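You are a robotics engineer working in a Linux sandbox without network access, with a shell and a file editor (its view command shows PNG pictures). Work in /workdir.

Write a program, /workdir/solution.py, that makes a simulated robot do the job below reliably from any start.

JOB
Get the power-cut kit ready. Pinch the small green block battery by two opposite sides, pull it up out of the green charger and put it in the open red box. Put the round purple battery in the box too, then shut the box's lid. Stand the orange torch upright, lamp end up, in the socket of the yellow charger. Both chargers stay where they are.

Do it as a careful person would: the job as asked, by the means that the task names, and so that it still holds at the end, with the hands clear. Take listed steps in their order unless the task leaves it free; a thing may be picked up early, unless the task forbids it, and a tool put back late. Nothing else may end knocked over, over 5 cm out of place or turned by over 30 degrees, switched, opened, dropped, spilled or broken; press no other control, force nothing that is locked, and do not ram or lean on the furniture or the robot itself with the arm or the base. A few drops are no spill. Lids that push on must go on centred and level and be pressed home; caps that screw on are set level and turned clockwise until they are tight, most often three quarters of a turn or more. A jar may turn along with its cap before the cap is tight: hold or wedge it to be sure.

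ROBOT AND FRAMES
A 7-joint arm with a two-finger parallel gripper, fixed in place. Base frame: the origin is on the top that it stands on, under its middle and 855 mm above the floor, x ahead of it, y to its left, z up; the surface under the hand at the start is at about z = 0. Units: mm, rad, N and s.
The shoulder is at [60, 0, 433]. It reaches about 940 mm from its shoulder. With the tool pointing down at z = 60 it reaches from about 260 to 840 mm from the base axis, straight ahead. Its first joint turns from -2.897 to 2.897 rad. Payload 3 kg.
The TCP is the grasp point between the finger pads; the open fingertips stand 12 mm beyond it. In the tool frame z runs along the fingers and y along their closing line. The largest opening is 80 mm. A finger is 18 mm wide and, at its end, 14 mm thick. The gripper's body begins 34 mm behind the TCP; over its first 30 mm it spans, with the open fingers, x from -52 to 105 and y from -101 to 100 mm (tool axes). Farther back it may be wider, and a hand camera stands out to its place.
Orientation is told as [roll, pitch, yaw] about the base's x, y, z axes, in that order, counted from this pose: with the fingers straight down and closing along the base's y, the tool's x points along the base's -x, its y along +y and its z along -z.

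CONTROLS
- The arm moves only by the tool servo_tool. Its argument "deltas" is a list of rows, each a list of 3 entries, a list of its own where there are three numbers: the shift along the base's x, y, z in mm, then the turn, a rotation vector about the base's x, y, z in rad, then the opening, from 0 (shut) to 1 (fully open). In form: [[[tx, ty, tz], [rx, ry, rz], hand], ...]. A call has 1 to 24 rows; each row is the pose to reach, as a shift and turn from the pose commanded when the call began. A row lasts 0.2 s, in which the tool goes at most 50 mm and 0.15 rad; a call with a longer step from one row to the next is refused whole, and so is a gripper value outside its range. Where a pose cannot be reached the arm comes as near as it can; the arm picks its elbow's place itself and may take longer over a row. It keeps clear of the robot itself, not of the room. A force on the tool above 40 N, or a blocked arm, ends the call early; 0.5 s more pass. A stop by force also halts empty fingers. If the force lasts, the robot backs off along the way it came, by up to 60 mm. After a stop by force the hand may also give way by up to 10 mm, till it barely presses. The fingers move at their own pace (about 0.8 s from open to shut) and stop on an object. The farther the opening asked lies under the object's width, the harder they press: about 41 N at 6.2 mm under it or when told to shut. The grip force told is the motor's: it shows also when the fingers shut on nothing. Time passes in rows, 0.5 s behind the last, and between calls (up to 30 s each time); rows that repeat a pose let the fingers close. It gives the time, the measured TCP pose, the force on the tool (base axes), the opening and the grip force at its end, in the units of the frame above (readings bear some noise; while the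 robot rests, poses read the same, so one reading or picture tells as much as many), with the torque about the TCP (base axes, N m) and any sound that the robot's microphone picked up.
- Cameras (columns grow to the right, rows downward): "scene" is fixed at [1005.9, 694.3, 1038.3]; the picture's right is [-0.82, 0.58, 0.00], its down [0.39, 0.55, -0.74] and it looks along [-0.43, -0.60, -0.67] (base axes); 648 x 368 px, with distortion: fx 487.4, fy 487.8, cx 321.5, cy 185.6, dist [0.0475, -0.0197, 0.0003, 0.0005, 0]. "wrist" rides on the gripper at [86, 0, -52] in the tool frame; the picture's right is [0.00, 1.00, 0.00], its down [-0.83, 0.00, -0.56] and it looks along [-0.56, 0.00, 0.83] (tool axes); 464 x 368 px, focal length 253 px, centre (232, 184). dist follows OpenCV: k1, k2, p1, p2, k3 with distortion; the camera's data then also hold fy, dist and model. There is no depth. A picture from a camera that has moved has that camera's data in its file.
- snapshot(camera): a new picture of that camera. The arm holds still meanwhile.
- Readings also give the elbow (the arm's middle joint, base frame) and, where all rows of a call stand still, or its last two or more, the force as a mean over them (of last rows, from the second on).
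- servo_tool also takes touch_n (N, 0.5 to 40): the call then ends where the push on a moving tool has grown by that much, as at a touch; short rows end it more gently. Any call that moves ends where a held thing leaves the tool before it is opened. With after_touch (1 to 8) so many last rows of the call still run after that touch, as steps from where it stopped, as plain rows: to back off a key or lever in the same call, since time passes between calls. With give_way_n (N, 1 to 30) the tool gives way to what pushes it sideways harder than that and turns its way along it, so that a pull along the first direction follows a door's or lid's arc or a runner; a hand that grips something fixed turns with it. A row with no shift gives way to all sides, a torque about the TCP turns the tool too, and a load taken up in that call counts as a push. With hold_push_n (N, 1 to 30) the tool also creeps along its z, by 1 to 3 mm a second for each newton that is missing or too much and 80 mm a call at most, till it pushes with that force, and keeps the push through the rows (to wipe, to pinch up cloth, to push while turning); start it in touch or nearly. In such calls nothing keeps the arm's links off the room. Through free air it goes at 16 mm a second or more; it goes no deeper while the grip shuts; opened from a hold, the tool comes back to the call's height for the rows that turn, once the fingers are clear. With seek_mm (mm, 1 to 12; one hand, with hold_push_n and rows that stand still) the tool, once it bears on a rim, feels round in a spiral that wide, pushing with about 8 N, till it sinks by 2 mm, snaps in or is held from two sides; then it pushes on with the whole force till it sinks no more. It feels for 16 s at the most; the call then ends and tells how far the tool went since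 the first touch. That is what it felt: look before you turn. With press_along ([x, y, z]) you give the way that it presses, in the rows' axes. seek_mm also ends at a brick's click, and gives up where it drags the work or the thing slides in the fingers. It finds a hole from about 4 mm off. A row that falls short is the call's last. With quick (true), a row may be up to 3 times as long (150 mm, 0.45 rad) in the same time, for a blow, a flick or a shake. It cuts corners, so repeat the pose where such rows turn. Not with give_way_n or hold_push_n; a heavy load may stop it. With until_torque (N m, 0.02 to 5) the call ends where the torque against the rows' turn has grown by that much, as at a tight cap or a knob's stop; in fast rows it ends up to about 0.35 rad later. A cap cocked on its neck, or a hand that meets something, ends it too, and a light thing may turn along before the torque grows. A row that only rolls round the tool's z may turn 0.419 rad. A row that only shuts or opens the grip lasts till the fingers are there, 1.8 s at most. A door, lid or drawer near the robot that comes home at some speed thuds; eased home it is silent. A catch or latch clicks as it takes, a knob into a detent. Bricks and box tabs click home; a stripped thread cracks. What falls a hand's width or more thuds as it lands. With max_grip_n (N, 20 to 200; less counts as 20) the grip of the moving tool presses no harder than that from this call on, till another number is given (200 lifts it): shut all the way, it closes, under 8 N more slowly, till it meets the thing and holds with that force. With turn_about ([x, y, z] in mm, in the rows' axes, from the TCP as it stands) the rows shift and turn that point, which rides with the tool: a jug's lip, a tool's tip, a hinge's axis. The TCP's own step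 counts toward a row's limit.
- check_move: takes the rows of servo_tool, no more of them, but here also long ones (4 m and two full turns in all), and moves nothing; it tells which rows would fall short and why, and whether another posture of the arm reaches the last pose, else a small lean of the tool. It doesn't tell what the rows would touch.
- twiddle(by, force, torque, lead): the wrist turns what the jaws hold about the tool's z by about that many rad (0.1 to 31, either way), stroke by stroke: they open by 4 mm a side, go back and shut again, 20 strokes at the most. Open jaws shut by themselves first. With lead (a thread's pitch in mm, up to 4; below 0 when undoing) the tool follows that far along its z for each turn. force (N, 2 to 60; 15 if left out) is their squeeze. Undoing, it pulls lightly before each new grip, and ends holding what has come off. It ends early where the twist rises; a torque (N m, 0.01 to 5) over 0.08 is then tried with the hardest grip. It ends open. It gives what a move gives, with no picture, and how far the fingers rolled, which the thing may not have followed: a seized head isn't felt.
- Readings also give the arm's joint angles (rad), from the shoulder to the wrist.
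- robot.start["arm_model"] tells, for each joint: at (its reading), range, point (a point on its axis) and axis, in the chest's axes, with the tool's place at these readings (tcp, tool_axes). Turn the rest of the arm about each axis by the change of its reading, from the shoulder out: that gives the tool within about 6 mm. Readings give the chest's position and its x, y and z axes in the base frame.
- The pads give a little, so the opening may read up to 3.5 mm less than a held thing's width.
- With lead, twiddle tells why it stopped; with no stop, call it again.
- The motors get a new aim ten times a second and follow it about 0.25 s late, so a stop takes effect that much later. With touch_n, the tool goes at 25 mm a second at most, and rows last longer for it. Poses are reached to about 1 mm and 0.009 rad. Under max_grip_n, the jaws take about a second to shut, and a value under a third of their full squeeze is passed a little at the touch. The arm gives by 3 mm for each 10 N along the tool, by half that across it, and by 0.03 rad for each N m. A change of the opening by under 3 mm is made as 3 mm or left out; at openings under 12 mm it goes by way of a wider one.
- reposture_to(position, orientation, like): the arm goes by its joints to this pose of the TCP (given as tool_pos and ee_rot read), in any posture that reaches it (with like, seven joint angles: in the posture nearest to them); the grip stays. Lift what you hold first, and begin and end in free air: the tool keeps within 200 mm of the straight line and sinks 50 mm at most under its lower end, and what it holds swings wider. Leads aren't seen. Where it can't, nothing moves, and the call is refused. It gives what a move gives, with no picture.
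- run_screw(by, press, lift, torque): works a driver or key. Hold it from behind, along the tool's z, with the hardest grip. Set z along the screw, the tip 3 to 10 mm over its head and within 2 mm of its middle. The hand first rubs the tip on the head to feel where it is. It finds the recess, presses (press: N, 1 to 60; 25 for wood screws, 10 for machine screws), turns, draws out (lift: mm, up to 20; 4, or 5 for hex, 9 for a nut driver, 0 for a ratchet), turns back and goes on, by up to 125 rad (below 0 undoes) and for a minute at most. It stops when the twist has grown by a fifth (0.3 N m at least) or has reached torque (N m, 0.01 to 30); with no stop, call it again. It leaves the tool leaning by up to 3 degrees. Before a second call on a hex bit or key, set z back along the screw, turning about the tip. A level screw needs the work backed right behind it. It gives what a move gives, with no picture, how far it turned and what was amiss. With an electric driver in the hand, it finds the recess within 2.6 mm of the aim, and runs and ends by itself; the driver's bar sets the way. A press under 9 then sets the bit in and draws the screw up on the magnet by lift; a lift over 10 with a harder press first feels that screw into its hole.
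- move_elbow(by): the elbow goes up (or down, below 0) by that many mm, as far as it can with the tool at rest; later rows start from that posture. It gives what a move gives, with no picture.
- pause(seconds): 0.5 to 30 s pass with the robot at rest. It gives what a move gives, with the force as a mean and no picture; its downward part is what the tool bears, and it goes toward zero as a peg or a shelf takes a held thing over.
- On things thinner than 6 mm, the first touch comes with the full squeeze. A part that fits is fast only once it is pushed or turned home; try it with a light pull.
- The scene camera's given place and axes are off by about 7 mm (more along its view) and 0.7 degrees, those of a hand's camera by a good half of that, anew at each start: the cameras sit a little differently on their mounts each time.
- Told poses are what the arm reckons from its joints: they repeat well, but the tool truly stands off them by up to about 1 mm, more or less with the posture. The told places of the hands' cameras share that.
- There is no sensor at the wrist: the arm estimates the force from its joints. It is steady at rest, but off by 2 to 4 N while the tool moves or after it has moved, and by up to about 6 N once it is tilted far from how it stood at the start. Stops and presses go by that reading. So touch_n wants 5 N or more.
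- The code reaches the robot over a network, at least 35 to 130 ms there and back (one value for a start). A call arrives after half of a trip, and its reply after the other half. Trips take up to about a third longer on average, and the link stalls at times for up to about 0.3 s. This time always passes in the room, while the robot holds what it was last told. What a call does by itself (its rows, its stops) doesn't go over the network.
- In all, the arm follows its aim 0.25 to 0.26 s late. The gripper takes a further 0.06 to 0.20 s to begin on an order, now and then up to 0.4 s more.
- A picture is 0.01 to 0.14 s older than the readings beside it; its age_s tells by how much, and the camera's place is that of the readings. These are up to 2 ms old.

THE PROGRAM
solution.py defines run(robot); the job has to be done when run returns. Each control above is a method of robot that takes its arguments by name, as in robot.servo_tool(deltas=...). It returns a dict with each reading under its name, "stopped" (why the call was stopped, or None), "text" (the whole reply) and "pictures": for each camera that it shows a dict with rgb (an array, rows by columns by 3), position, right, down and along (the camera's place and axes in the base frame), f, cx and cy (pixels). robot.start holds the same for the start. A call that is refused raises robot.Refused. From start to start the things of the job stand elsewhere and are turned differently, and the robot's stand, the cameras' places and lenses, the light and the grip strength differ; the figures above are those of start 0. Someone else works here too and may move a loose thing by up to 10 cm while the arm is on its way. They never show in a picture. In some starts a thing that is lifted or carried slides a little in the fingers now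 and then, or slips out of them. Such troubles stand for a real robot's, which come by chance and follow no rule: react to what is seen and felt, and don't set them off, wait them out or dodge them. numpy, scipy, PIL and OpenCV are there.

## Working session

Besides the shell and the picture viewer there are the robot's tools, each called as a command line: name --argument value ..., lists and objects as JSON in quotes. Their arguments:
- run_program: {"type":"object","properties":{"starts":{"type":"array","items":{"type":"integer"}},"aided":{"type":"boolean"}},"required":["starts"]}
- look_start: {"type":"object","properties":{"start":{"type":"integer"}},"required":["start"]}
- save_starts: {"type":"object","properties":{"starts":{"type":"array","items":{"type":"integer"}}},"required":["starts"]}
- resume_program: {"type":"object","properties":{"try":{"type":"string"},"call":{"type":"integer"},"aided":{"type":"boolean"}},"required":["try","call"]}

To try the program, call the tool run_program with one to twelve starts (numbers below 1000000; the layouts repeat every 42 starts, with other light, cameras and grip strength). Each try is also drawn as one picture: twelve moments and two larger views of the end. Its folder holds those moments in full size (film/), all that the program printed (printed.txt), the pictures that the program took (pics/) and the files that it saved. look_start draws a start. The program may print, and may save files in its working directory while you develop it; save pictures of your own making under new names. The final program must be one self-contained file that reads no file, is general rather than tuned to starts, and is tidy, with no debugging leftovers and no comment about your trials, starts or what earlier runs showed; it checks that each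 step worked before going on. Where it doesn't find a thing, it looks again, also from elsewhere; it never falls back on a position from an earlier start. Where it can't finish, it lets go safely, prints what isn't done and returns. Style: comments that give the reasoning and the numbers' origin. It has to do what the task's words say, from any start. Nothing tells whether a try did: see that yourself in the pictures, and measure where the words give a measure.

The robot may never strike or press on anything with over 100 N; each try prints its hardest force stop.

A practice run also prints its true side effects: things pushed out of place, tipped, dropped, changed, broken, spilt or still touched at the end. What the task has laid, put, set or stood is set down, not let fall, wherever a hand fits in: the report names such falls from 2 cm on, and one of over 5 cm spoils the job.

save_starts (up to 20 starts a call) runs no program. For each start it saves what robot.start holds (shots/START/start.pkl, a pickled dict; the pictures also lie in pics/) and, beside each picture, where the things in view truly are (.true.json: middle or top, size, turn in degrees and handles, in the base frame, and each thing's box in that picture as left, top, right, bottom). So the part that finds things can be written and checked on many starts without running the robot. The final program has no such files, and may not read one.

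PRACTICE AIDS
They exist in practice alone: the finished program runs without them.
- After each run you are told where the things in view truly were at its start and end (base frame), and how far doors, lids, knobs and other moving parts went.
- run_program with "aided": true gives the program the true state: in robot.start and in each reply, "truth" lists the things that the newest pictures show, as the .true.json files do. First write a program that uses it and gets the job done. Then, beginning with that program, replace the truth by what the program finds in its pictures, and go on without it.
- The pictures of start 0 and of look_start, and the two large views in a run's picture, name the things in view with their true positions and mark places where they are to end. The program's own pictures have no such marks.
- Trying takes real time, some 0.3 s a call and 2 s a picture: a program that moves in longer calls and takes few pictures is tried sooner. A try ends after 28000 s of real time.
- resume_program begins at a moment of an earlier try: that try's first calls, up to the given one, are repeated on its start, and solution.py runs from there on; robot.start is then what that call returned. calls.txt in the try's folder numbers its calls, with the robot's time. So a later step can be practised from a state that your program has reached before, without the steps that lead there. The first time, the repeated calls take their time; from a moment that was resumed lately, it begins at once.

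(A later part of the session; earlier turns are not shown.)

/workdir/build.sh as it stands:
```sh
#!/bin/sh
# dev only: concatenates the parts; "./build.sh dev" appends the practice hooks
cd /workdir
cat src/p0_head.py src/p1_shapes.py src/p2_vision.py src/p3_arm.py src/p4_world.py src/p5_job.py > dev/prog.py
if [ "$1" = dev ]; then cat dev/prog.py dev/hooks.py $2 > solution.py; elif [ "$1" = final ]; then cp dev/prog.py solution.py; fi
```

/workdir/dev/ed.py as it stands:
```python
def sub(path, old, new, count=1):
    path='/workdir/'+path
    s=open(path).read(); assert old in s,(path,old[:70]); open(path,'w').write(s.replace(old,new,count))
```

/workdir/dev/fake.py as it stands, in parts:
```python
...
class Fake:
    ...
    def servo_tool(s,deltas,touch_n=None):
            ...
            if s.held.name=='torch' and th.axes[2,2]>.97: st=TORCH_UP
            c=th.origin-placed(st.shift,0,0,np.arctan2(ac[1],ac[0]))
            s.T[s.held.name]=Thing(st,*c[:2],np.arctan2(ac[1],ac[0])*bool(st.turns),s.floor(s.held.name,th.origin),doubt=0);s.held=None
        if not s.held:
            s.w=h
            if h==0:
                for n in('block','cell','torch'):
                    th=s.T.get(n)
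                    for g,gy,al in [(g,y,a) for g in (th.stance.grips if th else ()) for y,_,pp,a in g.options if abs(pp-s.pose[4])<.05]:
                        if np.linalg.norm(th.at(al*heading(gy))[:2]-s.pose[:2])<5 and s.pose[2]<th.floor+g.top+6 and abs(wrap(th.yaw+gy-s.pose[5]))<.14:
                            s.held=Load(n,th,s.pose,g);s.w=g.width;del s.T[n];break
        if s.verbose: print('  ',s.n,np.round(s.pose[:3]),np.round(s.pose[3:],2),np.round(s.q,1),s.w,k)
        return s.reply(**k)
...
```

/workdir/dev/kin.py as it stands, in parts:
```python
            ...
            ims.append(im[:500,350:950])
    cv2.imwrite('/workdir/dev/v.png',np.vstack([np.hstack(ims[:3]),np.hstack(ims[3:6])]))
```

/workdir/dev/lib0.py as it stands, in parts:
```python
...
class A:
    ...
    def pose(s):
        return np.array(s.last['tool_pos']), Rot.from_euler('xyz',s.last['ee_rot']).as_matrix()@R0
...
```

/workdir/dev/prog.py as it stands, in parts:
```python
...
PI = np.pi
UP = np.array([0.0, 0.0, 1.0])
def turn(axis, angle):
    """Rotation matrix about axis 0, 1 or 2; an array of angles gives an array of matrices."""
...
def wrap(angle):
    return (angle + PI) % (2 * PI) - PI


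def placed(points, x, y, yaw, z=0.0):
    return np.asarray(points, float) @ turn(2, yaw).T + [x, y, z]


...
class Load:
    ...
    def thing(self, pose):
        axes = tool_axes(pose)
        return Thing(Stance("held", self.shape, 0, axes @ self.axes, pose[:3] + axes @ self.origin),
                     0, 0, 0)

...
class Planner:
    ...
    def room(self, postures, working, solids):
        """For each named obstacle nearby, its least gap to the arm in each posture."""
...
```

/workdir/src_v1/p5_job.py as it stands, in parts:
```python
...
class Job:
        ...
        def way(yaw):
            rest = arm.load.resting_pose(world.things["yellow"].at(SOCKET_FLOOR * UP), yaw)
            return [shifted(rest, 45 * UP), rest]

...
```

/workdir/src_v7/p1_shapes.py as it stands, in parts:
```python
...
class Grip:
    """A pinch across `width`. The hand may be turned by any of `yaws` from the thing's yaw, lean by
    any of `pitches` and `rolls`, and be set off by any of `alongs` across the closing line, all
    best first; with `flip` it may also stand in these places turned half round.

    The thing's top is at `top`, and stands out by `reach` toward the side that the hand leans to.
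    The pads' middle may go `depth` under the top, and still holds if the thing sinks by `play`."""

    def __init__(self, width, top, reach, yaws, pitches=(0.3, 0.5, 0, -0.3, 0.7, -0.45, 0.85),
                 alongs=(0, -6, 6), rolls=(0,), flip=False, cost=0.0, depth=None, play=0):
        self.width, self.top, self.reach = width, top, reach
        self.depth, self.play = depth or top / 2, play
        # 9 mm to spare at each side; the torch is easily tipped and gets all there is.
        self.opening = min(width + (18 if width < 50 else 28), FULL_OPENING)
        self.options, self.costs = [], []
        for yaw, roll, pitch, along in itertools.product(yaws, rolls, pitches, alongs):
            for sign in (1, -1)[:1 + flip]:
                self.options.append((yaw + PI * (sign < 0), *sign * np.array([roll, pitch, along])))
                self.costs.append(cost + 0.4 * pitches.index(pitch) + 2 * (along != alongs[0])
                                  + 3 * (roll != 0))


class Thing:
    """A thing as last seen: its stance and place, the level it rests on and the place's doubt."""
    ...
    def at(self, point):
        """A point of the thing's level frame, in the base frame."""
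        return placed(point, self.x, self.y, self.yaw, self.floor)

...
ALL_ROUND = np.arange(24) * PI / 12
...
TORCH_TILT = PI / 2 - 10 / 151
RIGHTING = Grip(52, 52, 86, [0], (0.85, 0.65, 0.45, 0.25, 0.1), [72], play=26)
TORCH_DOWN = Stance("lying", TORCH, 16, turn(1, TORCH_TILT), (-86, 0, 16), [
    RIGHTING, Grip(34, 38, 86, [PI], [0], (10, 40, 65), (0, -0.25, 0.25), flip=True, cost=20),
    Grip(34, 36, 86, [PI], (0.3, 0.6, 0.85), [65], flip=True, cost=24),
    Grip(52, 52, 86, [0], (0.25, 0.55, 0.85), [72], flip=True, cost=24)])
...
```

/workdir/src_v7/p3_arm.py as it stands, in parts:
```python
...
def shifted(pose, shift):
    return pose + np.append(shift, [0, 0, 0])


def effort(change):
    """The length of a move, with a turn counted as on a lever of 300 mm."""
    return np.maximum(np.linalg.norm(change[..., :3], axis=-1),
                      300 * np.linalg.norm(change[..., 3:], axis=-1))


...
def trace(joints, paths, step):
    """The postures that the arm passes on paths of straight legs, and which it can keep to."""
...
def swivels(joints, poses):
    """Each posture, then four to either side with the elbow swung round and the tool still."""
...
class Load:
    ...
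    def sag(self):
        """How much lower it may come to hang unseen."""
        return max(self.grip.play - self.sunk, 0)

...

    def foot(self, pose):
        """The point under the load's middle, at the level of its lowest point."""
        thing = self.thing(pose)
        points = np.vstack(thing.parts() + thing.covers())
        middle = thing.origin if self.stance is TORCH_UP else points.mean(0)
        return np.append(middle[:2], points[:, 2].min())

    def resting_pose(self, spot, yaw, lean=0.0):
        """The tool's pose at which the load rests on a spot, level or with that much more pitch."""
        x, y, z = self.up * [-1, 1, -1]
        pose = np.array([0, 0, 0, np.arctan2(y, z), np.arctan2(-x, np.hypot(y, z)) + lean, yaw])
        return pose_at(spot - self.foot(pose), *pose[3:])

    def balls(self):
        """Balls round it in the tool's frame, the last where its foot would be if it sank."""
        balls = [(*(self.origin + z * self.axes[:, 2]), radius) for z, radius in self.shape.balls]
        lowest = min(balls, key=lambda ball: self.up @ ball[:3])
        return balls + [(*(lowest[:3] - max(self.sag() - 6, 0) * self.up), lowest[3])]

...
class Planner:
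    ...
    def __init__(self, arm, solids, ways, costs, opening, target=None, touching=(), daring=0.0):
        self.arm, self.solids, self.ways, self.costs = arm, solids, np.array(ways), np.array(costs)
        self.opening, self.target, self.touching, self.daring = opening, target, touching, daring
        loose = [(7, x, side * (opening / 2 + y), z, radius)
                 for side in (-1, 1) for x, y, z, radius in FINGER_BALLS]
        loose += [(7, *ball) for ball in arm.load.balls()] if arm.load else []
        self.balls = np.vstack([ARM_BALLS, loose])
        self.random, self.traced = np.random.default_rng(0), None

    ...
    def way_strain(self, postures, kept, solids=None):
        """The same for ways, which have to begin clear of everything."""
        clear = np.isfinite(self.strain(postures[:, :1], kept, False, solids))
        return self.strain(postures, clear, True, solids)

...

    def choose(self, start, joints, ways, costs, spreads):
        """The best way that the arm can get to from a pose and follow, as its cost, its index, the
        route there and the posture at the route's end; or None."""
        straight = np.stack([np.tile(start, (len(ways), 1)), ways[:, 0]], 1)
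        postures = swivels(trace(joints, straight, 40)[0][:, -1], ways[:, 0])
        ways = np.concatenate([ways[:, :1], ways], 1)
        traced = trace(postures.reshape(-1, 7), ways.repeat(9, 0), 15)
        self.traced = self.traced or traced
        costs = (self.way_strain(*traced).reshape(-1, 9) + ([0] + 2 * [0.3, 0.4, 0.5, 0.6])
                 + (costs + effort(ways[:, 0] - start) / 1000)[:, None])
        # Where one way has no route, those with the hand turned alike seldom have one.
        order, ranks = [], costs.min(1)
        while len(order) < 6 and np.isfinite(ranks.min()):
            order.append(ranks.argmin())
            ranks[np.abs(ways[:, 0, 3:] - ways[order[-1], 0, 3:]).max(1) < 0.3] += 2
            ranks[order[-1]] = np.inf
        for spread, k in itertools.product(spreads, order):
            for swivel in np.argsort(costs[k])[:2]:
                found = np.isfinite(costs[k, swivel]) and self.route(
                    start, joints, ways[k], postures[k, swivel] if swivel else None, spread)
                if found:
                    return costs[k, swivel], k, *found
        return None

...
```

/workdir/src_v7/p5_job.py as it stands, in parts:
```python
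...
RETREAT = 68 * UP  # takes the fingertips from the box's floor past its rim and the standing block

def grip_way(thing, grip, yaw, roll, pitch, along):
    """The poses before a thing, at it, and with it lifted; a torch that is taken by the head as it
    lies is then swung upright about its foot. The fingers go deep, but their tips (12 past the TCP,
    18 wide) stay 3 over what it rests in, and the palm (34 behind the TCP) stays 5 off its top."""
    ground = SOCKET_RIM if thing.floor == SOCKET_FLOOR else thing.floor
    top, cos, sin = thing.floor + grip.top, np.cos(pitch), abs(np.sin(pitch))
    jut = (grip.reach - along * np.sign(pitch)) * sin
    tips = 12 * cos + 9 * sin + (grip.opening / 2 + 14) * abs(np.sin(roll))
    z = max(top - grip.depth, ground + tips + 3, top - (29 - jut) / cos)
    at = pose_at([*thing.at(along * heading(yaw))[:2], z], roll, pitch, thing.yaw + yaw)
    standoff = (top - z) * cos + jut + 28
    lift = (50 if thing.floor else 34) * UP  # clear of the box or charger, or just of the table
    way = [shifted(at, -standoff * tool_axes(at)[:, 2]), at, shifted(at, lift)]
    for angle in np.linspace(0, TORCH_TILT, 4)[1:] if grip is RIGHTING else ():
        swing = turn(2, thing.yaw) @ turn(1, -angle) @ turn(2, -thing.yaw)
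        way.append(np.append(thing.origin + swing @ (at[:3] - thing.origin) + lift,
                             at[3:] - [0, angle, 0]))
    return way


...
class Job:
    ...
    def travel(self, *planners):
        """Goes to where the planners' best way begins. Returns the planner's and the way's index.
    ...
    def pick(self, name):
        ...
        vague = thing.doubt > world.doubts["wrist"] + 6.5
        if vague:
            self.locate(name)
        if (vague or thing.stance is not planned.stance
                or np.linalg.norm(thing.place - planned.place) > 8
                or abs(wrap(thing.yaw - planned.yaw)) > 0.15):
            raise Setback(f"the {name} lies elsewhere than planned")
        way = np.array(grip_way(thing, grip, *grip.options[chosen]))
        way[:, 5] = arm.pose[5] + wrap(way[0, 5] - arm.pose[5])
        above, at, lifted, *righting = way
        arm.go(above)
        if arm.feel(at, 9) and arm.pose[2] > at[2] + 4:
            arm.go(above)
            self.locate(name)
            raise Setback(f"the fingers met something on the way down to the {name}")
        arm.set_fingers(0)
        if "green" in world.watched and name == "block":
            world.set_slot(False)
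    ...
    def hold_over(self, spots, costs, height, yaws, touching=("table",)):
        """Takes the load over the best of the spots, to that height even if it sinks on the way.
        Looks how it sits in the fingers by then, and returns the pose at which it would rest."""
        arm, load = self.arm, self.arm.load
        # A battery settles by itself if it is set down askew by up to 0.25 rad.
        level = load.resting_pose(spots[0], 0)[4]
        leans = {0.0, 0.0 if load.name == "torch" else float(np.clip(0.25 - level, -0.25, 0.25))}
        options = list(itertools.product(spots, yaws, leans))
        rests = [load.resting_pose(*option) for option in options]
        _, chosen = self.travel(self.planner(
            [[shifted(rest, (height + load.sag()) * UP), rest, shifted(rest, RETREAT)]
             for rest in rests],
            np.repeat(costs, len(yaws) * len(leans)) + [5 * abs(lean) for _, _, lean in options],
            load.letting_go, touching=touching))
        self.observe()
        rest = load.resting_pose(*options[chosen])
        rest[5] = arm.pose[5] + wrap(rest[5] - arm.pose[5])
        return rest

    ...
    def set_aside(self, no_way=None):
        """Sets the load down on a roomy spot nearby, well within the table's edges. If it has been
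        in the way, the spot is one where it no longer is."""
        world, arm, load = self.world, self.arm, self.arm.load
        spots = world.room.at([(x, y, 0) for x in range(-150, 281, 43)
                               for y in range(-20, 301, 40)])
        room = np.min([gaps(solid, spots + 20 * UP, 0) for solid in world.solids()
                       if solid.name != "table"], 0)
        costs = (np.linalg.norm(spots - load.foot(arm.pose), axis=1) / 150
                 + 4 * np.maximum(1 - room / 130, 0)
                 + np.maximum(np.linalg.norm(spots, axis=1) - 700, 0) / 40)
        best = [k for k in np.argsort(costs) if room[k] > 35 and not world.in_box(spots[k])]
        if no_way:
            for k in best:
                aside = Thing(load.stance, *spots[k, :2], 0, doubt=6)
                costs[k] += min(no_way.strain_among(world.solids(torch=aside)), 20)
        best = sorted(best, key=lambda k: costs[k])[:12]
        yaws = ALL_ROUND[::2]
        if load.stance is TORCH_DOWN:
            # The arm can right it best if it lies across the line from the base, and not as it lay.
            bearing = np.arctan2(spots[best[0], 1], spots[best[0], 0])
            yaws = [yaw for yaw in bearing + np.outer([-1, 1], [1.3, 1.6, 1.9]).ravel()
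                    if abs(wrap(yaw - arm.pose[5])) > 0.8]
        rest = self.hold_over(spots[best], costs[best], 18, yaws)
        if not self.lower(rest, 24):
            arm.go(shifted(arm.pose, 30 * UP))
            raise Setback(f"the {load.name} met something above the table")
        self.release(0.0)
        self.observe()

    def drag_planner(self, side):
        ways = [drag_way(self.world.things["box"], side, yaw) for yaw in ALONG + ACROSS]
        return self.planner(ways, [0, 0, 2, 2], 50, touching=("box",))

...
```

```bash
cd /workdir; cp -r src src_v7b; cat > /tmp/e1.py <<'E'
import sys; sys.path.insert(0,'/workdir/dev')
from ed import sub
sub('src/p1_shapes.py','''    best first; with `flip` it may also stand in these places turned half round.
''','''    best first; with `flip` it may also stand in these places turned half round. A thing that is
    swung upright may be turned about the vertical by any of `twists` meanwhile.
''')
sub('src/p1_shapes.py','''                 alongs=(0, -6, 6), rolls=(0,), flip=False, cost=0.0, depth=None, play=0):
''','''                 alongs=(0, -6, 6), rolls=(0,), twists=(0,), flip=False, cost=0.0, depth=None,
                 play=0):
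''')
sub('src/p1_shapes.py','''        for yaw, roll, pitch, along in itertools.product(yaws, rolls, pitches, alongs):
            for sign in (1, -1)[:1 + flip]:
                self.options.append((yaw + PI * (sign < 0), *sign * np.array([roll, pitch, along])))
                self.costs.append(cost + 0.4 * pitches.index(pitch) + 2 * (along != alongs[0])
                                  + 3 * (roll != 0))
''','''        for yaw, roll, pitch, along, twist in itertools.product(yaws, rolls, pitches, alongs,
                                                                twists):
            for sign in (1, -1)[:1 + flip]:
                self.options.append((yaw + PI * (sign < 0), *sign * np.array([roll, pitch, along]),
                                     twist))
                self.costs.append(cost + 0.4 * pitches.index(pitch) + 2 * (along != alongs[0])
                                  + 3 * (roll != 0) + abs(twist))
''')
sub('src/p1_shapes.py','''RIGHTING = Grip(52, 52, 86, [0], (0.85, 0.65, 0.45, 0.25, 0.1), [72], play=26)
''','''RIGHTING = Grip(52, 52, 86, [0], (0.85, 0.65, 0.45, 0.25, 0.1), [72],
                twists=0.75 * np.arange(-4, 5), play=26)
''')
sub('src/p5_job.py','''def grip_way(thing, grip, yaw, roll, pitch, along):''','''def grip_way(thing, grip, yaw, roll, pitch, along, twist):''')
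sub('src/p5_job.py','''    for angle in np.linspace(0, TORCH_TILT, 4)[1:] if grip is RIGHTING else ():
        swing = turn(2, thing.yaw) @ turn(1, -angle) @ turn(2, -thing.yaw)
        way.append(np.append(thing.origin + swing @ (at[:3] - thing.origin) + lift,
                             at[3:] - [0, angle, 0]))
''','''    # The twist comes midway, where the hand is about upright and the torch sweeps little room.
    for raised, twisted in ((2, 0), (3, 1), (4, 2), (5, 3), (6, 3)) if grip is RIGHTING else ():
        change = np.array([0, -TORCH_TILT * raised / 6, twist * twisted / 3])
        swing = turn(2, thing.yaw + change[2]) @ turn(1, change[1]) @ turn(2, -thing.yaw)
        way.append(np.append(thing.origin + swing @ (at[:3] - thing.origin) + lift,
                             at[3:] + change))
''')
sub('src/p5_job.py','''        way[:, 5] = arm.pose[5] + wrap(way[0, 5] - arm.pose[5])
''','''        way[:, 5] += arm.pose[5] - way[0, 5] + wrap(way[0, 5] - arm.pose[5])
''')
E
python /tmp/e1.py; sed -i 's/for y,_,pp,a in g.options/for y,_,pp,a,_ in g.options/' dev/fake.py; ./build.sh; cd dev; (OMP_NUM_THREADS=1 python t_right.py 35 21 > r1.txt & OMP_NUM_THREADS=1 python t_right.py 12 5 >r2.txt; wait); cat r1.txt r2.txt
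```

```text
layout 35 green [220. 550.   0.] 90.0 box [-146.  170.    0.]
 -20  466 ............ |                  |                  | 700 ............ |                  |                 
  60                   |                  |                  | 677 ............ |                  |                 
 140                   |                  | 578 1........... | 663 ............ | 748 ............ | 834 ............
 220                   |                  | 572 .121........ | 658 ....24..22.. | 744 ............ | 830 ............
 300                   |                  | 578 .012........ | 663 ..110...01.. | 748 ............ | 834 ............
78.5627031326294
layout 21 green [ 550. -220.    0.] 360.0 box [-91. 213.   0.]
 -20  466 ............ |                  |                  | 700 ............ |                  |                 
  60  431 ............ |                  |                  | 677 1...4.....2. |                  |                 
 140                   |                  | 578 00.........1 | 663 0000....3100 | 748 ...00...2.1. | 834 ............
 220                   |                  |                  | 658 0000.....000 | 744 ...0001.0000 | 830 ............
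 300                   |                  |                  | 663 00001....000 | 748 ..00000.0000 | 834 ............
105.78533625602722
layout 12 green [ 600. -170.    0.] 360.0 box [-81. 295.   0.]
 -20  488 ............ |                  |                  | 733 ............ |                  |                 
  60  463 ............ |                  |                  | 716 ............ |                  |                 
 140  451 ...........2 | 537 0........... | 623 02.........1 | 709 ..1.....1100 | 795 ...0........ | 881 ............
 220                   |                  |                  | 710 ..0.....0000 | 796 ...0....00.. | 881 ............
 300                   |                  |                  | 720 000......000 | 805 ...03...00.. | 890 ............
94.82501101493835
layout 5 green [ 600. -220.    0.] 360.0 box [-76. 254.   0.]
 -20  510 ............ |                  |                  | 748 ............ |                  |                 
  60  478 ............ |                  |                  | 726 ..........3. |                  |                 
 140                   |                  |                  | 713 .111....2100 | 798 ...0....2... | 884 ............
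 220                   |                  |                  | 708 0200.....000 | 794 ...00...00.. | 880 ............
 300                   |                  |                  | 713 0000......00 | 798 ...00...00.. | 884 ............
73.89279556274414
```

```bash
cd /workdir; cat > /tmp/e2.py <<'E'
import sys; sys.path.insert(0,'/workdir/dev')
from ed import sub
sub('src/p1_shapes.py','''RIGHTING = Grip(52, 52, 86, [0], (0.85, 0.65, 0.45, 0.25, 0.1), [72],
                twists=0.75 * np.arange(-4, 5), play=26)
''','''RIGHTING = Grip(52, 52, 86, [0], (0.85, 0.6, 0.35, 0.1), [72], twists=(0, -1.3, 1.3, -2.6, 2.6),
                play=26)
''')
sub('src/p3_arm.py','''    def foot(self, pose):
''','''    def left_at(self, pose, floor):
        """The thing as it rests on that level if it is let go at this pose."""
        thing = self.thing(pose)
        across = thing.axes @ self.stance.axes[0]
        yaw = np.arctan2(across[1], across[0]) if self.stance.turns else 0.0
        place = thing.origin - placed(self.stance.shift, 0, 0, yaw)
        return Thing(self.stance, *place[:2], yaw, floor, 4)

    def foot(self, pose):
''')
sub('src/p3_arm.py','''        loose += [(7, *ball) for ball in arm.load.balls()] if arm.load else []
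''','''        if arm.load and arm.load.name != target:
            loose += [(7, *ball) for ball in arm.load.balls()]
''')
sub('src/p3_arm.py','''    def choose(self, start, joints, ways, costs, spreads):
        """The best way that the arm can get to from a pose and follow, as its cost, its index, the
        route there and the posture at the route's end; or None."""
        straight = np.stack([np.tile(start, (len(ways), 1)), ways[:, 0]], 1)
        postures = swivels(trace(joints, straight, 40)[0][:, -1], ways[:, 0])
        ways = np.concatenate([ways[:, :1], ways], 1)
        traced = trace(postures.reshape(-1, 7), ways.repeat(9, 0), 15)
        self.traced = self.traced or traced
        costs = (self.way_strain(*traced).reshape(-1, 9) + ([0] + 2 * [0.3, 0.4, 0.5, 0.6])
                 + (costs + effort(ways[:, 0] - start) / 1000)[:, None])
''','''    def rate(self, start, joints, ways, costs):
        """For each way the nine postures that it may begin in, and its cost with each of them."""
        straight = np.stack([np.tile(start, (len(ways), 1)), ways[:, 0]], 1)
        postures = swivels(trace(joints, straight, 40)[0][:, -1], ways[:, 0])
        paths = np.concatenate([ways[:, :1], ways], 1).repeat(9, 0)
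        traced = trace(postures.reshape(-1, 7), paths, 15)
        self.traced = self.traced or traced
        return postures, (self.way_strain(*traced).reshape(-1, 9) + ([0] + 2 * [0.3, 0.4, 0.5, 0.6])
                          + (costs + effort(ways[:, 0] - start) / 1000)[:, None])

    def choose(self, start, joints, ways, costs, spreads):
        """The best way that the arm can get to from a pose and follow, as its cost, its index, the
        route there and the posture at the route's end; or None."""
        postures, costs = self.rate(start, joints, ways, costs)
        ways = np.concatenate([ways[:, :1], ways], 1)
''')
sub('src/p5_job.py','''        arm, load = self.arm, self.arm.load
        across = load.thing(arm.pose).axes @ load.stance.axes[0]
        yaw = np.arctan2(across[1], across[0]) if load.stance.turns else 0.0
        place = load.thing(arm.pose).origin - placed(load.stance.shift, 0, 0, yaw)
        self.world.things[load.name] = Thing(load.stance, *place[:2], yaw, floor, 4)
''','''        arm, load = self.arm, self.arm.load
        self.world.things[load.name] = load.left_at(arm.pose, floor)
''')
sub('src/p5_job.py','''        """Takes the load over the best of the spots, to that height even if it sinks on the way.
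        Looks how it sits in the fingers by then, and returns the pose at which it would rest."""
''','''        """Takes the load over the best of the spots, to that height even if it sinks on the way.
        Looks how it sits in the fingers by then, and returns the pose at which it would rest.
        The costs have a row for each spot, with one entry or with one for each yaw."""
''')
sub('src/p5_job.py','''        rests = [load.resting_pose(*option) for option in options]
        _, chosen = self.travel(self.planner(
            [[shifted(rest, (height + load.sag()) * UP), rest, shifted(rest, RETREAT)]
             for rest in rests],
            np.repeat(costs, len(yaws) * len(leans)) + [5 * abs(lean) for _, _, lean in options],
            load.letting_go, touching=touching))
''','''        costs = np.reshape(costs, (len(spots), -1)) + np.zeros(len(yaws))
        rests = [load.resting_pose(*option) for option in options]
        _, chosen = self.travel(self.planner(
            [[shifted(rest, (height + load.sag()) * UP), rest, shifted(rest, RETREAT)]
             for rest in rests],
            np.repeat(costs, len(leans)) + [5 * abs(lean) for _, _, lean in options],
            load.letting_go, touching=touching))
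''')
sub('src/p5_job.py','''        """Sets the load down on a roomy spot nearby, well within the table's edges. If it has been
        in the way, the spot is one where it no longer is."""
        world, arm, load = self.world, self.arm, self.arm.load
        spots = world.room.at([(x, y, 0) for x in range(-150, 281, 43)
                               for y in range(-20, 301, 40)])
''','''        """Sets the load down on a roomy spot nearby, well within the table's edges. If it has been
        in the way, the spot is one where it no longer is; a lying torch is laid so that the arm can
        right it. That takes long to work out, so fewer spots are tried for it."""
        world, arm, load = self.world, self.arm, self.arm.load
        sparse = 2 if load.stance is TORCH_DOWN else 1
        spots = world.room.at([(x, y, 0) for x in range(-150, 281, 43 * sparse)
                               for y in range(-20, 301, 40 * sparse)])
''')
sub('src/p5_job.py','''        best = sorted(best, key=lambda k: costs[k])[:12]
        yaws = ALL_ROUND[::2]
        if load.stance is TORCH_DOWN:
            # The arm can right it best if it lies across the line from the base, and not as it lay.
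            bearing = np.arctan2(spots[best[0], 1], spots[best[0], 0])
            yaws = [yaw for yaw in bearing + np.outer([-1, 1], [1.3, 1.6, 1.9]).ravel()
                    if abs(wrap(yaw - arm.pose[5])) > 0.8]
        rest = self.hold_over(spots[best], costs[best], 18, yaws)
''','''        best = sorted(best, key=lambda k: costs[k])[:12]
        spots, costs, yaws = spots[best], costs[best, None], ALL_ROUND[::2]
        if load.stance is TORCH_DOWN:
            costs = costs + [self.cost_of_righting(spot, yaws) for spot in spots]
        rest = self.hold_over(spots, costs, 18, yaws)
''')
sub('src/p5_job.py','''    def drag_planner(self, side):
''','''    def cost_of_righting(self, spot, yaws):
        """What it would take to right the torch after laying it on a spot, for each of the hand's
        yaws all round. Since it may roll a little when let go, the yaws next to each count too."""
        arm, load = self.arm, self.arm.load
        laid = [load.left_at(load.resting_pose(spot, yaw), 0.0) for yaw in yaws]
        ways = [grip_way(torch, RIGHTING, *option) for torch in laid for option in RIGHTING.options]
        planner = self.planner(ways, np.tile(RIGHTING.costs, len(yaws)), RIGHTING.opening,
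                               target="torch", touching=["table"])
        costs = planner.rate(arm.pose, arm.joints, planner.ways, planner.costs)[1]
        costs = np.minimum(costs.reshape(len(yaws), -1).min(1), 20)
        return costs + (np.roll(costs, 1) + np.roll(costs, -1)) / 4

    def drag_planner(self, side):
''')
E
python /tmp/e2.py; ./build.sh; cd dev; time sh f3.sh lying 1; awk '{print $1,$2,$3,$4,gsub(/aside/,"")}' lying1.txt | column -c 200
```

```text
Still running in the background as job /tmp/bash_jobs.1000/3b010bcd021f (pid 4733).
```

```bash
cd /workdir; ls /tmp/bash_jobs.1000/3b010bcd021f; cat /tmp/bash_jobs.1000/3b010bcd021f/stdout /tmp/bash_jobs.1000/3b010bcd021f/stderr; ps aux | grep fake3 | head -3; cat dev/g1.txt dev/g2.txt | cut -c1-150; diff -r src src_v7 | wc -l
```

```text
pid
rc
stderr
stdout
waiter
lying 1 ok 37
112 BAD 126s cpu33 d12  torch->lying [905. -31.] -150 NOWAY
121 BAD 124s cpu39 d12  torch->lying [ 855. -180.] 78 NOWAY
129 BAD 124s cpu35 d12  torch->lying [ 868. -133.] 102 NOWAY
130 BAD 115s cpu34 d12  torch->lying [ 839. -277.] -116 NOWAY
135 BAD 172s cpu36 d12  torch->lying [289. 744.] -98 NOWAY

real	17m7.625s
user	30m19.953s
sys	1m49.254s
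bash: line 200: column: command not found
agent     4778  0.0  0.0   4320  2656 ?        S    12:29   0:00 grep fake3
100 OK  124s cpu48 d0  torch->lying [ 666. -280.] 146 aside:torch aside:torch torch lay on its side 
102 OK  97s cpu5 d0  torch->lying [641. -86.] 23 aside:torch torch lay on its side 
104 OK  113s cpu34 d0  torch->lying [722. -35.] -44 aside:torch aside:torch torch lay on its side 
106 OK  111s cpu48 d0  torch->lying [ 755. -136.] 68 aside:torch aside:torch torch lay on its side 
108 OK  120s cpu48 d0  torch->lying [850.  15.] -92 aside:torch aside:torch torch lay on its side 
110 OK  122s cpu67 d8  torch->lying [ 730. -302.] -41 aside:torch aside:torch NOWAY|torch lay on its side 
112 BAD 126s cpu33 d12  torch->lying [905. -31.] -150 NOWAY
114 OK  109s cpu62 d0  torch->lying [ 668. -170.] 38 aside:torch aside:torch torch lay on its side 
116 OK  134s cpu60 d0  torch->lying [903.  97.] 3 aside:torch aside:torch torch lay on its side 
118 OK  103s cpu67 d0  torch->lying [785.  61.] 11 aside:torch aside:torch torch lay on its side 
120 OK  108s cpu64 d0  torch->lying [774. -64.] 28 aside:torch aside:torch torch lay on its side 
122 OK  121s cpu55 d4  torch->lying [ 756. -273.] -55 aside:torch aside:torch NOWAY|torch lay on its side 
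124 OK  115s cpu44 d0  torch->lying [874.  15.] -47 aside:torch aside:torch torch lay on its side 
126 OK  180s cpu69 d12  torch->lying [916.  31.] -137 aside:torch aside:torch NOWAY|torch lay on its side 
128 OK  115s cpu56 d0  torch->lying [750. -56.] -149 aside:torch aside:torch torch lay on its side 
130 BAD 115s cpu34 d12  torch->lying [ 839. -277.] -116 NOWAY
132 OK  95s cpu7 d0  torch->lying [763. -95.] 119 aside:torch torch lay on its side 
134 OK  103s cpu48 d0  torch->lying [819.  -4.] 37 aside:torch aside:torch torch lay on its side 
136 OK  112s cpu56 d0  torch->lying [ 670. -245.] -102 aside:torch aside:torch torch lay on its side 
138 OK  108s cpu59 d0  torch->lying [611. -74.] -118 aside:torch aside:torch torch lay on its side 
140 OK  111s cpu64 d0  torch->lying [ 708. -133.] -100 aside:torch aside:torch torch lay on its side 
101 OK  108s cpu38 d0  torch->lying [868. -26.] -48 aside:torch aside:torch torch lay on its side 
103 OK  113s cpu29 d0  torch->lying [891. -29.] 127 aside:torch aside:torch torch lay on its side 
105 OK  115s cpu36 d0  torch->lying [882. -58.] 20 aside:torch aside:torch torch lay on its side 
107 OK  119s cpu48 d0  torch->lying [857. -97.] 174 aside:torch aside:torch torch lay on its side 
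109 OK  95s cpu6 d0  torch->lying [663. -93.] 35 aside:torch torch lay on its side 
111 OK  124s cpu53 d0  torch->lying [ 707. -219.] 95 aside:torch aside:torch torch lay on its side 
113 OK  107s cpu45 d0  torch->lying [903. -95.] -14 aside:torch aside:torch torch lay on its side 
115 OK  123s cpu56 d0  torch->lying [785. -97.] -177 aside:torch aside:torch torch lay on its side 
117 OK  105s cpu64 d0  torch->lying [822. -98.] 129 aside:torch aside:torch torch lay on its side 
119 OK  118s cpu67 d4  torch->lying [ 850. -131.] 91 aside:torch aside:torch NOWAY|torch lay on its side 
121 BAD 124s cpu39 d12  torch->lying [ 855. -180.] 78 NOWAY
123 OK  103s cpu60 d0  torch->lying [784. -92.] 6 aside:torch aside:torch torch lay on its side 
125 OK  108s cpu51 d0  torch->lying [ 757. -128.] -142 aside:torch aside:torch torch lay on its side 
127 OK  125s cpu66 d0  torch->lying [ 681. -239.] 112 aside:torch aside:torch torch lay on its side 
129 BAD 124s cpu35 d12  torch->lying [ 868. -133.] 102 NOWAY
131 OK  144s cpu68 d0  torch->lying [894. -67.] -51 aside:torch aside:torch aside:torch torch lay on its side 
133 OK  130s cpu63 d0  torch->lying [ 626. -273.] 89 aside:torch aside:torch torch lay on its side 
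135 BAD 172s cpu36 d12  torch->lying [289. 744.] -98 NOWAY
137 OK  108s cpu50 d0  torch->lying [ 642. -205.] -55 aside:torch aside:torch torch lay on its side 
139 OK  101s cpu55 d0  torch->lying [ 737. -141.] 55 aside:torch aside:torch torch lay on its side 
141 OK  86s cpu7 d0  torch->lying [714. 169.] 14 aside:torch torch lay on its side 
143
```

```bash
cd /workdir; cat > /tmp/e3.py <<'E'
import sys; sys.path.insert(0,'/workdir/dev')
from ed import sub
sub('src/p5_job.py','''        best = sorted(best, key=lambda k: costs[k])[:12]
''','''        best = sorted(best, key=lambda k: costs[k])[:12 // sparse]
''')
E
python /tmp/e3.py; ./build.sh; cd dev; export OMP_NUM_THREADS=1 OPENBLAS_NUM_THREADS=1; (timeout 550 python fake3.py lying 235 335 435 535 635 735 835 935 > g1.txt 2>&1 & timeout 550 python fake3.py lying 1035 1135 1235 1335 205 208 216 226 238 131 > g2.txt 2>&1; wait); cat g1.txt g2.txt | cut -c1-170
```

```text
235 OK  144s cpu19 d0  torch->lying [143. 713.] -62 aside:torch aside:torch torch lay on its side 
335 OK  135s cpu20 d0  torch->lying [ 81. 764.] -29 aside:torch aside:torch torch lay on its side 
435 OK  161s cpu17 d0  torch->lying [239. 713.] 40 aside:torch aside:torch torch lay on its side 
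535 OK  148s cpu18 d0  torch->lying [ 59. 782.] -56 aside:torch aside:torch torch lay on its side 
635 OK  131s cpu25 d0  torch->lying [191. 651.] -12 aside:torch aside:torch torch lay on its side 
735 OK  159s cpu29 d0  torch->lying [101. 684.] 112 aside:torch aside:torch torch lay on its side 
835 OK  130s cpu24 d0  torch->lying [ 39. 709.] -20 aside:torch aside:torch torch lay on its side 
935 OK  137s cpu24 d0  torch->lying [102. 670.] -169 aside:torch aside:torch torch lay on its side 
1035 OK  132s cpu21 d0  torch->lying [230. 638.] 7 aside:torch aside:torch torch lay on its side 
1135 OK  160s cpu20 d0  torch->lying [ 11. 695.] 129 aside:torch aside:torch torch lay on its side 
1235 OK  161s cpu18 d0  torch->lying [ 67. 775.] 116 aside:torch aside:torch torch lay on its side 
1335 OK  145s cpu16 d0  torch->lying [182. 715.] 12 aside:torch aside:torch torch lay on its side 
205 OK  116s cpu23 d0  torch->lying [839. -73.] 127 aside:torch aside:torch torch lay on its side 
208 OK  106s cpu27 d0  torch->lying [813.  65.] 152 aside:torch aside:torch torch lay on its side 
216 OK  97s cpu6 d0  torch->lying [725.  61.] 60 aside:torch torch lay on its side 
226 BAD 138s cpu33 d12  torch->lying [ 907. -192.] 41 NOWAY
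238 OK  86s cpu7 d0  torch->lying [739.  64.] 123 aside:torch torch lay on its side 
131 OK  136s cpu39 d0  torch->lying [894. -67.] -51 aside:torch aside:torch aside:torch torch lay on its side 
```

```bash
cd /workdir; ./build.sh dev; cp -r src src_v8
```

```text
(no output)
```

run_program --starts '[455]' --aided true

```text
start 455: the program ran to its end; ended at 339 s after 214 calls; force stops 0; side effects: none; picture: runs/020_start455/film.png
truly, at the start (base frame, mm): charged spare battery middle [220.0, 550.0, 38.0], turned -90.0 degrees; lunch box middle [50.0, 404.0, 22.0], turned 176.0 degrees; torch battery middle [141.0, 687.0, 16.0], turned -102.0 degrees; second lunch box lid middle [42.0, 292.0, 110.0], turned to 105.0 degrees (shut 0.0, open 105.0); orange torch middle [7.0, 615.0, 86.0], turned -112.0 degrees; torch charger cradle top [220.0, 790.0, 13.0], turned -90.0 degrees; spares cabinet bulbs drawer middle [293.0, 519.0, 375.0], slid to 0.0 (shut 0.0, open 120.0); spares cabinet tape drawer middle [293.0, 407.0, 375.0], slid to 0.0 (shut 0.0, open 120.0); spares cabinet plugs drawer middle [293.0, 519.0, 443.0], slid to 0.0 (shut 0.0, open 120.0); spares cabinet hooks drawer middle [293.0, 407.0, 443.0], slid to 0.0 (shut 0.0, open 120.0); spares cabinet washers drawer middle [293.0, 293.0, 375.0], slid to 0.0 (shut 0.0, open 120.0); spares cabinet found keys drawer middle [293.0, 293.0, 443.0], slid to 0.0 (shut 0.0, open 120.0); battery charger middle [203.0, 550.0, 17.0], turned -90.0 degrees; battery charger plug middle [388.0, 470.0, 125.0], turned -90.0 degrees
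truly, at the end (base frame, mm): lunch box middle [50.0, 404.0, 22.0], turned 176.0 degrees; second lunch box lid middle [50.0, 407.0, 67.0], turned to -0.0 degrees (shut 0.0, open 105.0); orange torch middle [220.0, 790.0, 99.0], turned 130.0 degrees; torch charger cradle top [220.0, 790.0, 13.0], turned -90.0 degrees; spares cabinet bulbs drawer middle [293.0, 519.0, 375.0], slid to 0.0 (shut 0.0, open 120.0); spares cabinet tape drawer middle [293.0, 407.0, 375.0], slid to 0.0 (shut 0.0, open 120.0); battery charger middle [203.0, 549.0, 17.0], turned -91.0 degrees; spares cabinet plugs drawer middle [293.0, 519.0, 443.0], slid to 0.0 (shut 0.0, open 120.0); spares cabinet hooks drawer middle [293.0, 407.0, 443.0], slid to 0.0 (shut 0.0, open 120.0); spares cabinet washers drawer middle [293.0, 293.0, 375.0], slid to 0.0 (shut 0.0, open 120.0); battery charger plug middle [388.0, 470.0, 125.0], turned -90.0 degrees; battery charger cord middle [332.0, 497.0, 22.0]; spares cabinet found keys drawer middle [293.0, 293.0, 443.0], slid to 0.0 (shut 0.0, open 120.0); torch charger middle [203.0, 790.0, 17.0], turned -90.0 degrees; torch charger plug middle [388.0, 710.0, 125.0], turned -90.0 degrees; spares cabinet odd bits drawer middle [293.0, 181.0, 375.0], slid to 0.0 (shut 0.0, open 120.0)
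truly, parts that move: second lunch box lid turns from 0 (shut) to 105 (open) degrees: 105 at the start, -0 to 105 on the way, -0 at the end; spares cabinet bulbs drawer slides from 0 (shut) to 120 (open) mm: 0 at the start, 0 to 0 on the way, 0 at the end; spares cabinet tape drawer slides from 0 (shut) to 120 (open) mm: 0 at the start, 0 to 0 on the way, 0 at the end; spares cabinet plugs drawer slides from 0 (shut) to 120 (open) mm: 0 at the start, 0 to 0 on the way, 0 at the end; spares cabinet hooks drawer slides from 0 (shut) to 120 (open) mm: 0 at the start, 0 to 0 on the way, 0 at the end; spares cabinet washers drawer slides from 0 (shut) to 120 (open) mm: 0 at the start, 0 to 0 on the way, 0 at the end; spares cabinet found keys drawer slides from 0 (shut) to 120 (open) mm: 0 at the start, 0 to 0 on the way, 0 at the end; spares cabinet odd bits drawer slides from 0 (shut) to 120 (open) mm: 0 at the start, 0 to 0 on the way, 0 at the end
the round battery in the box: the cell lies elsewhere than planned
the round battery in the box: the cell has slipped out of the fingers
the round battery in the box: the arm finds no free way
the round battery in the box: the torch has slipped out of the fingers
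the round battery in the box: the arm finds no free way
the round battery in the box: the torch has slipped out of the fingers
the round battery in the box: the cell has slipped out of the fingers
the torch in its charger: the torch has slipped out of the fingers
Done.
cpu 65
```

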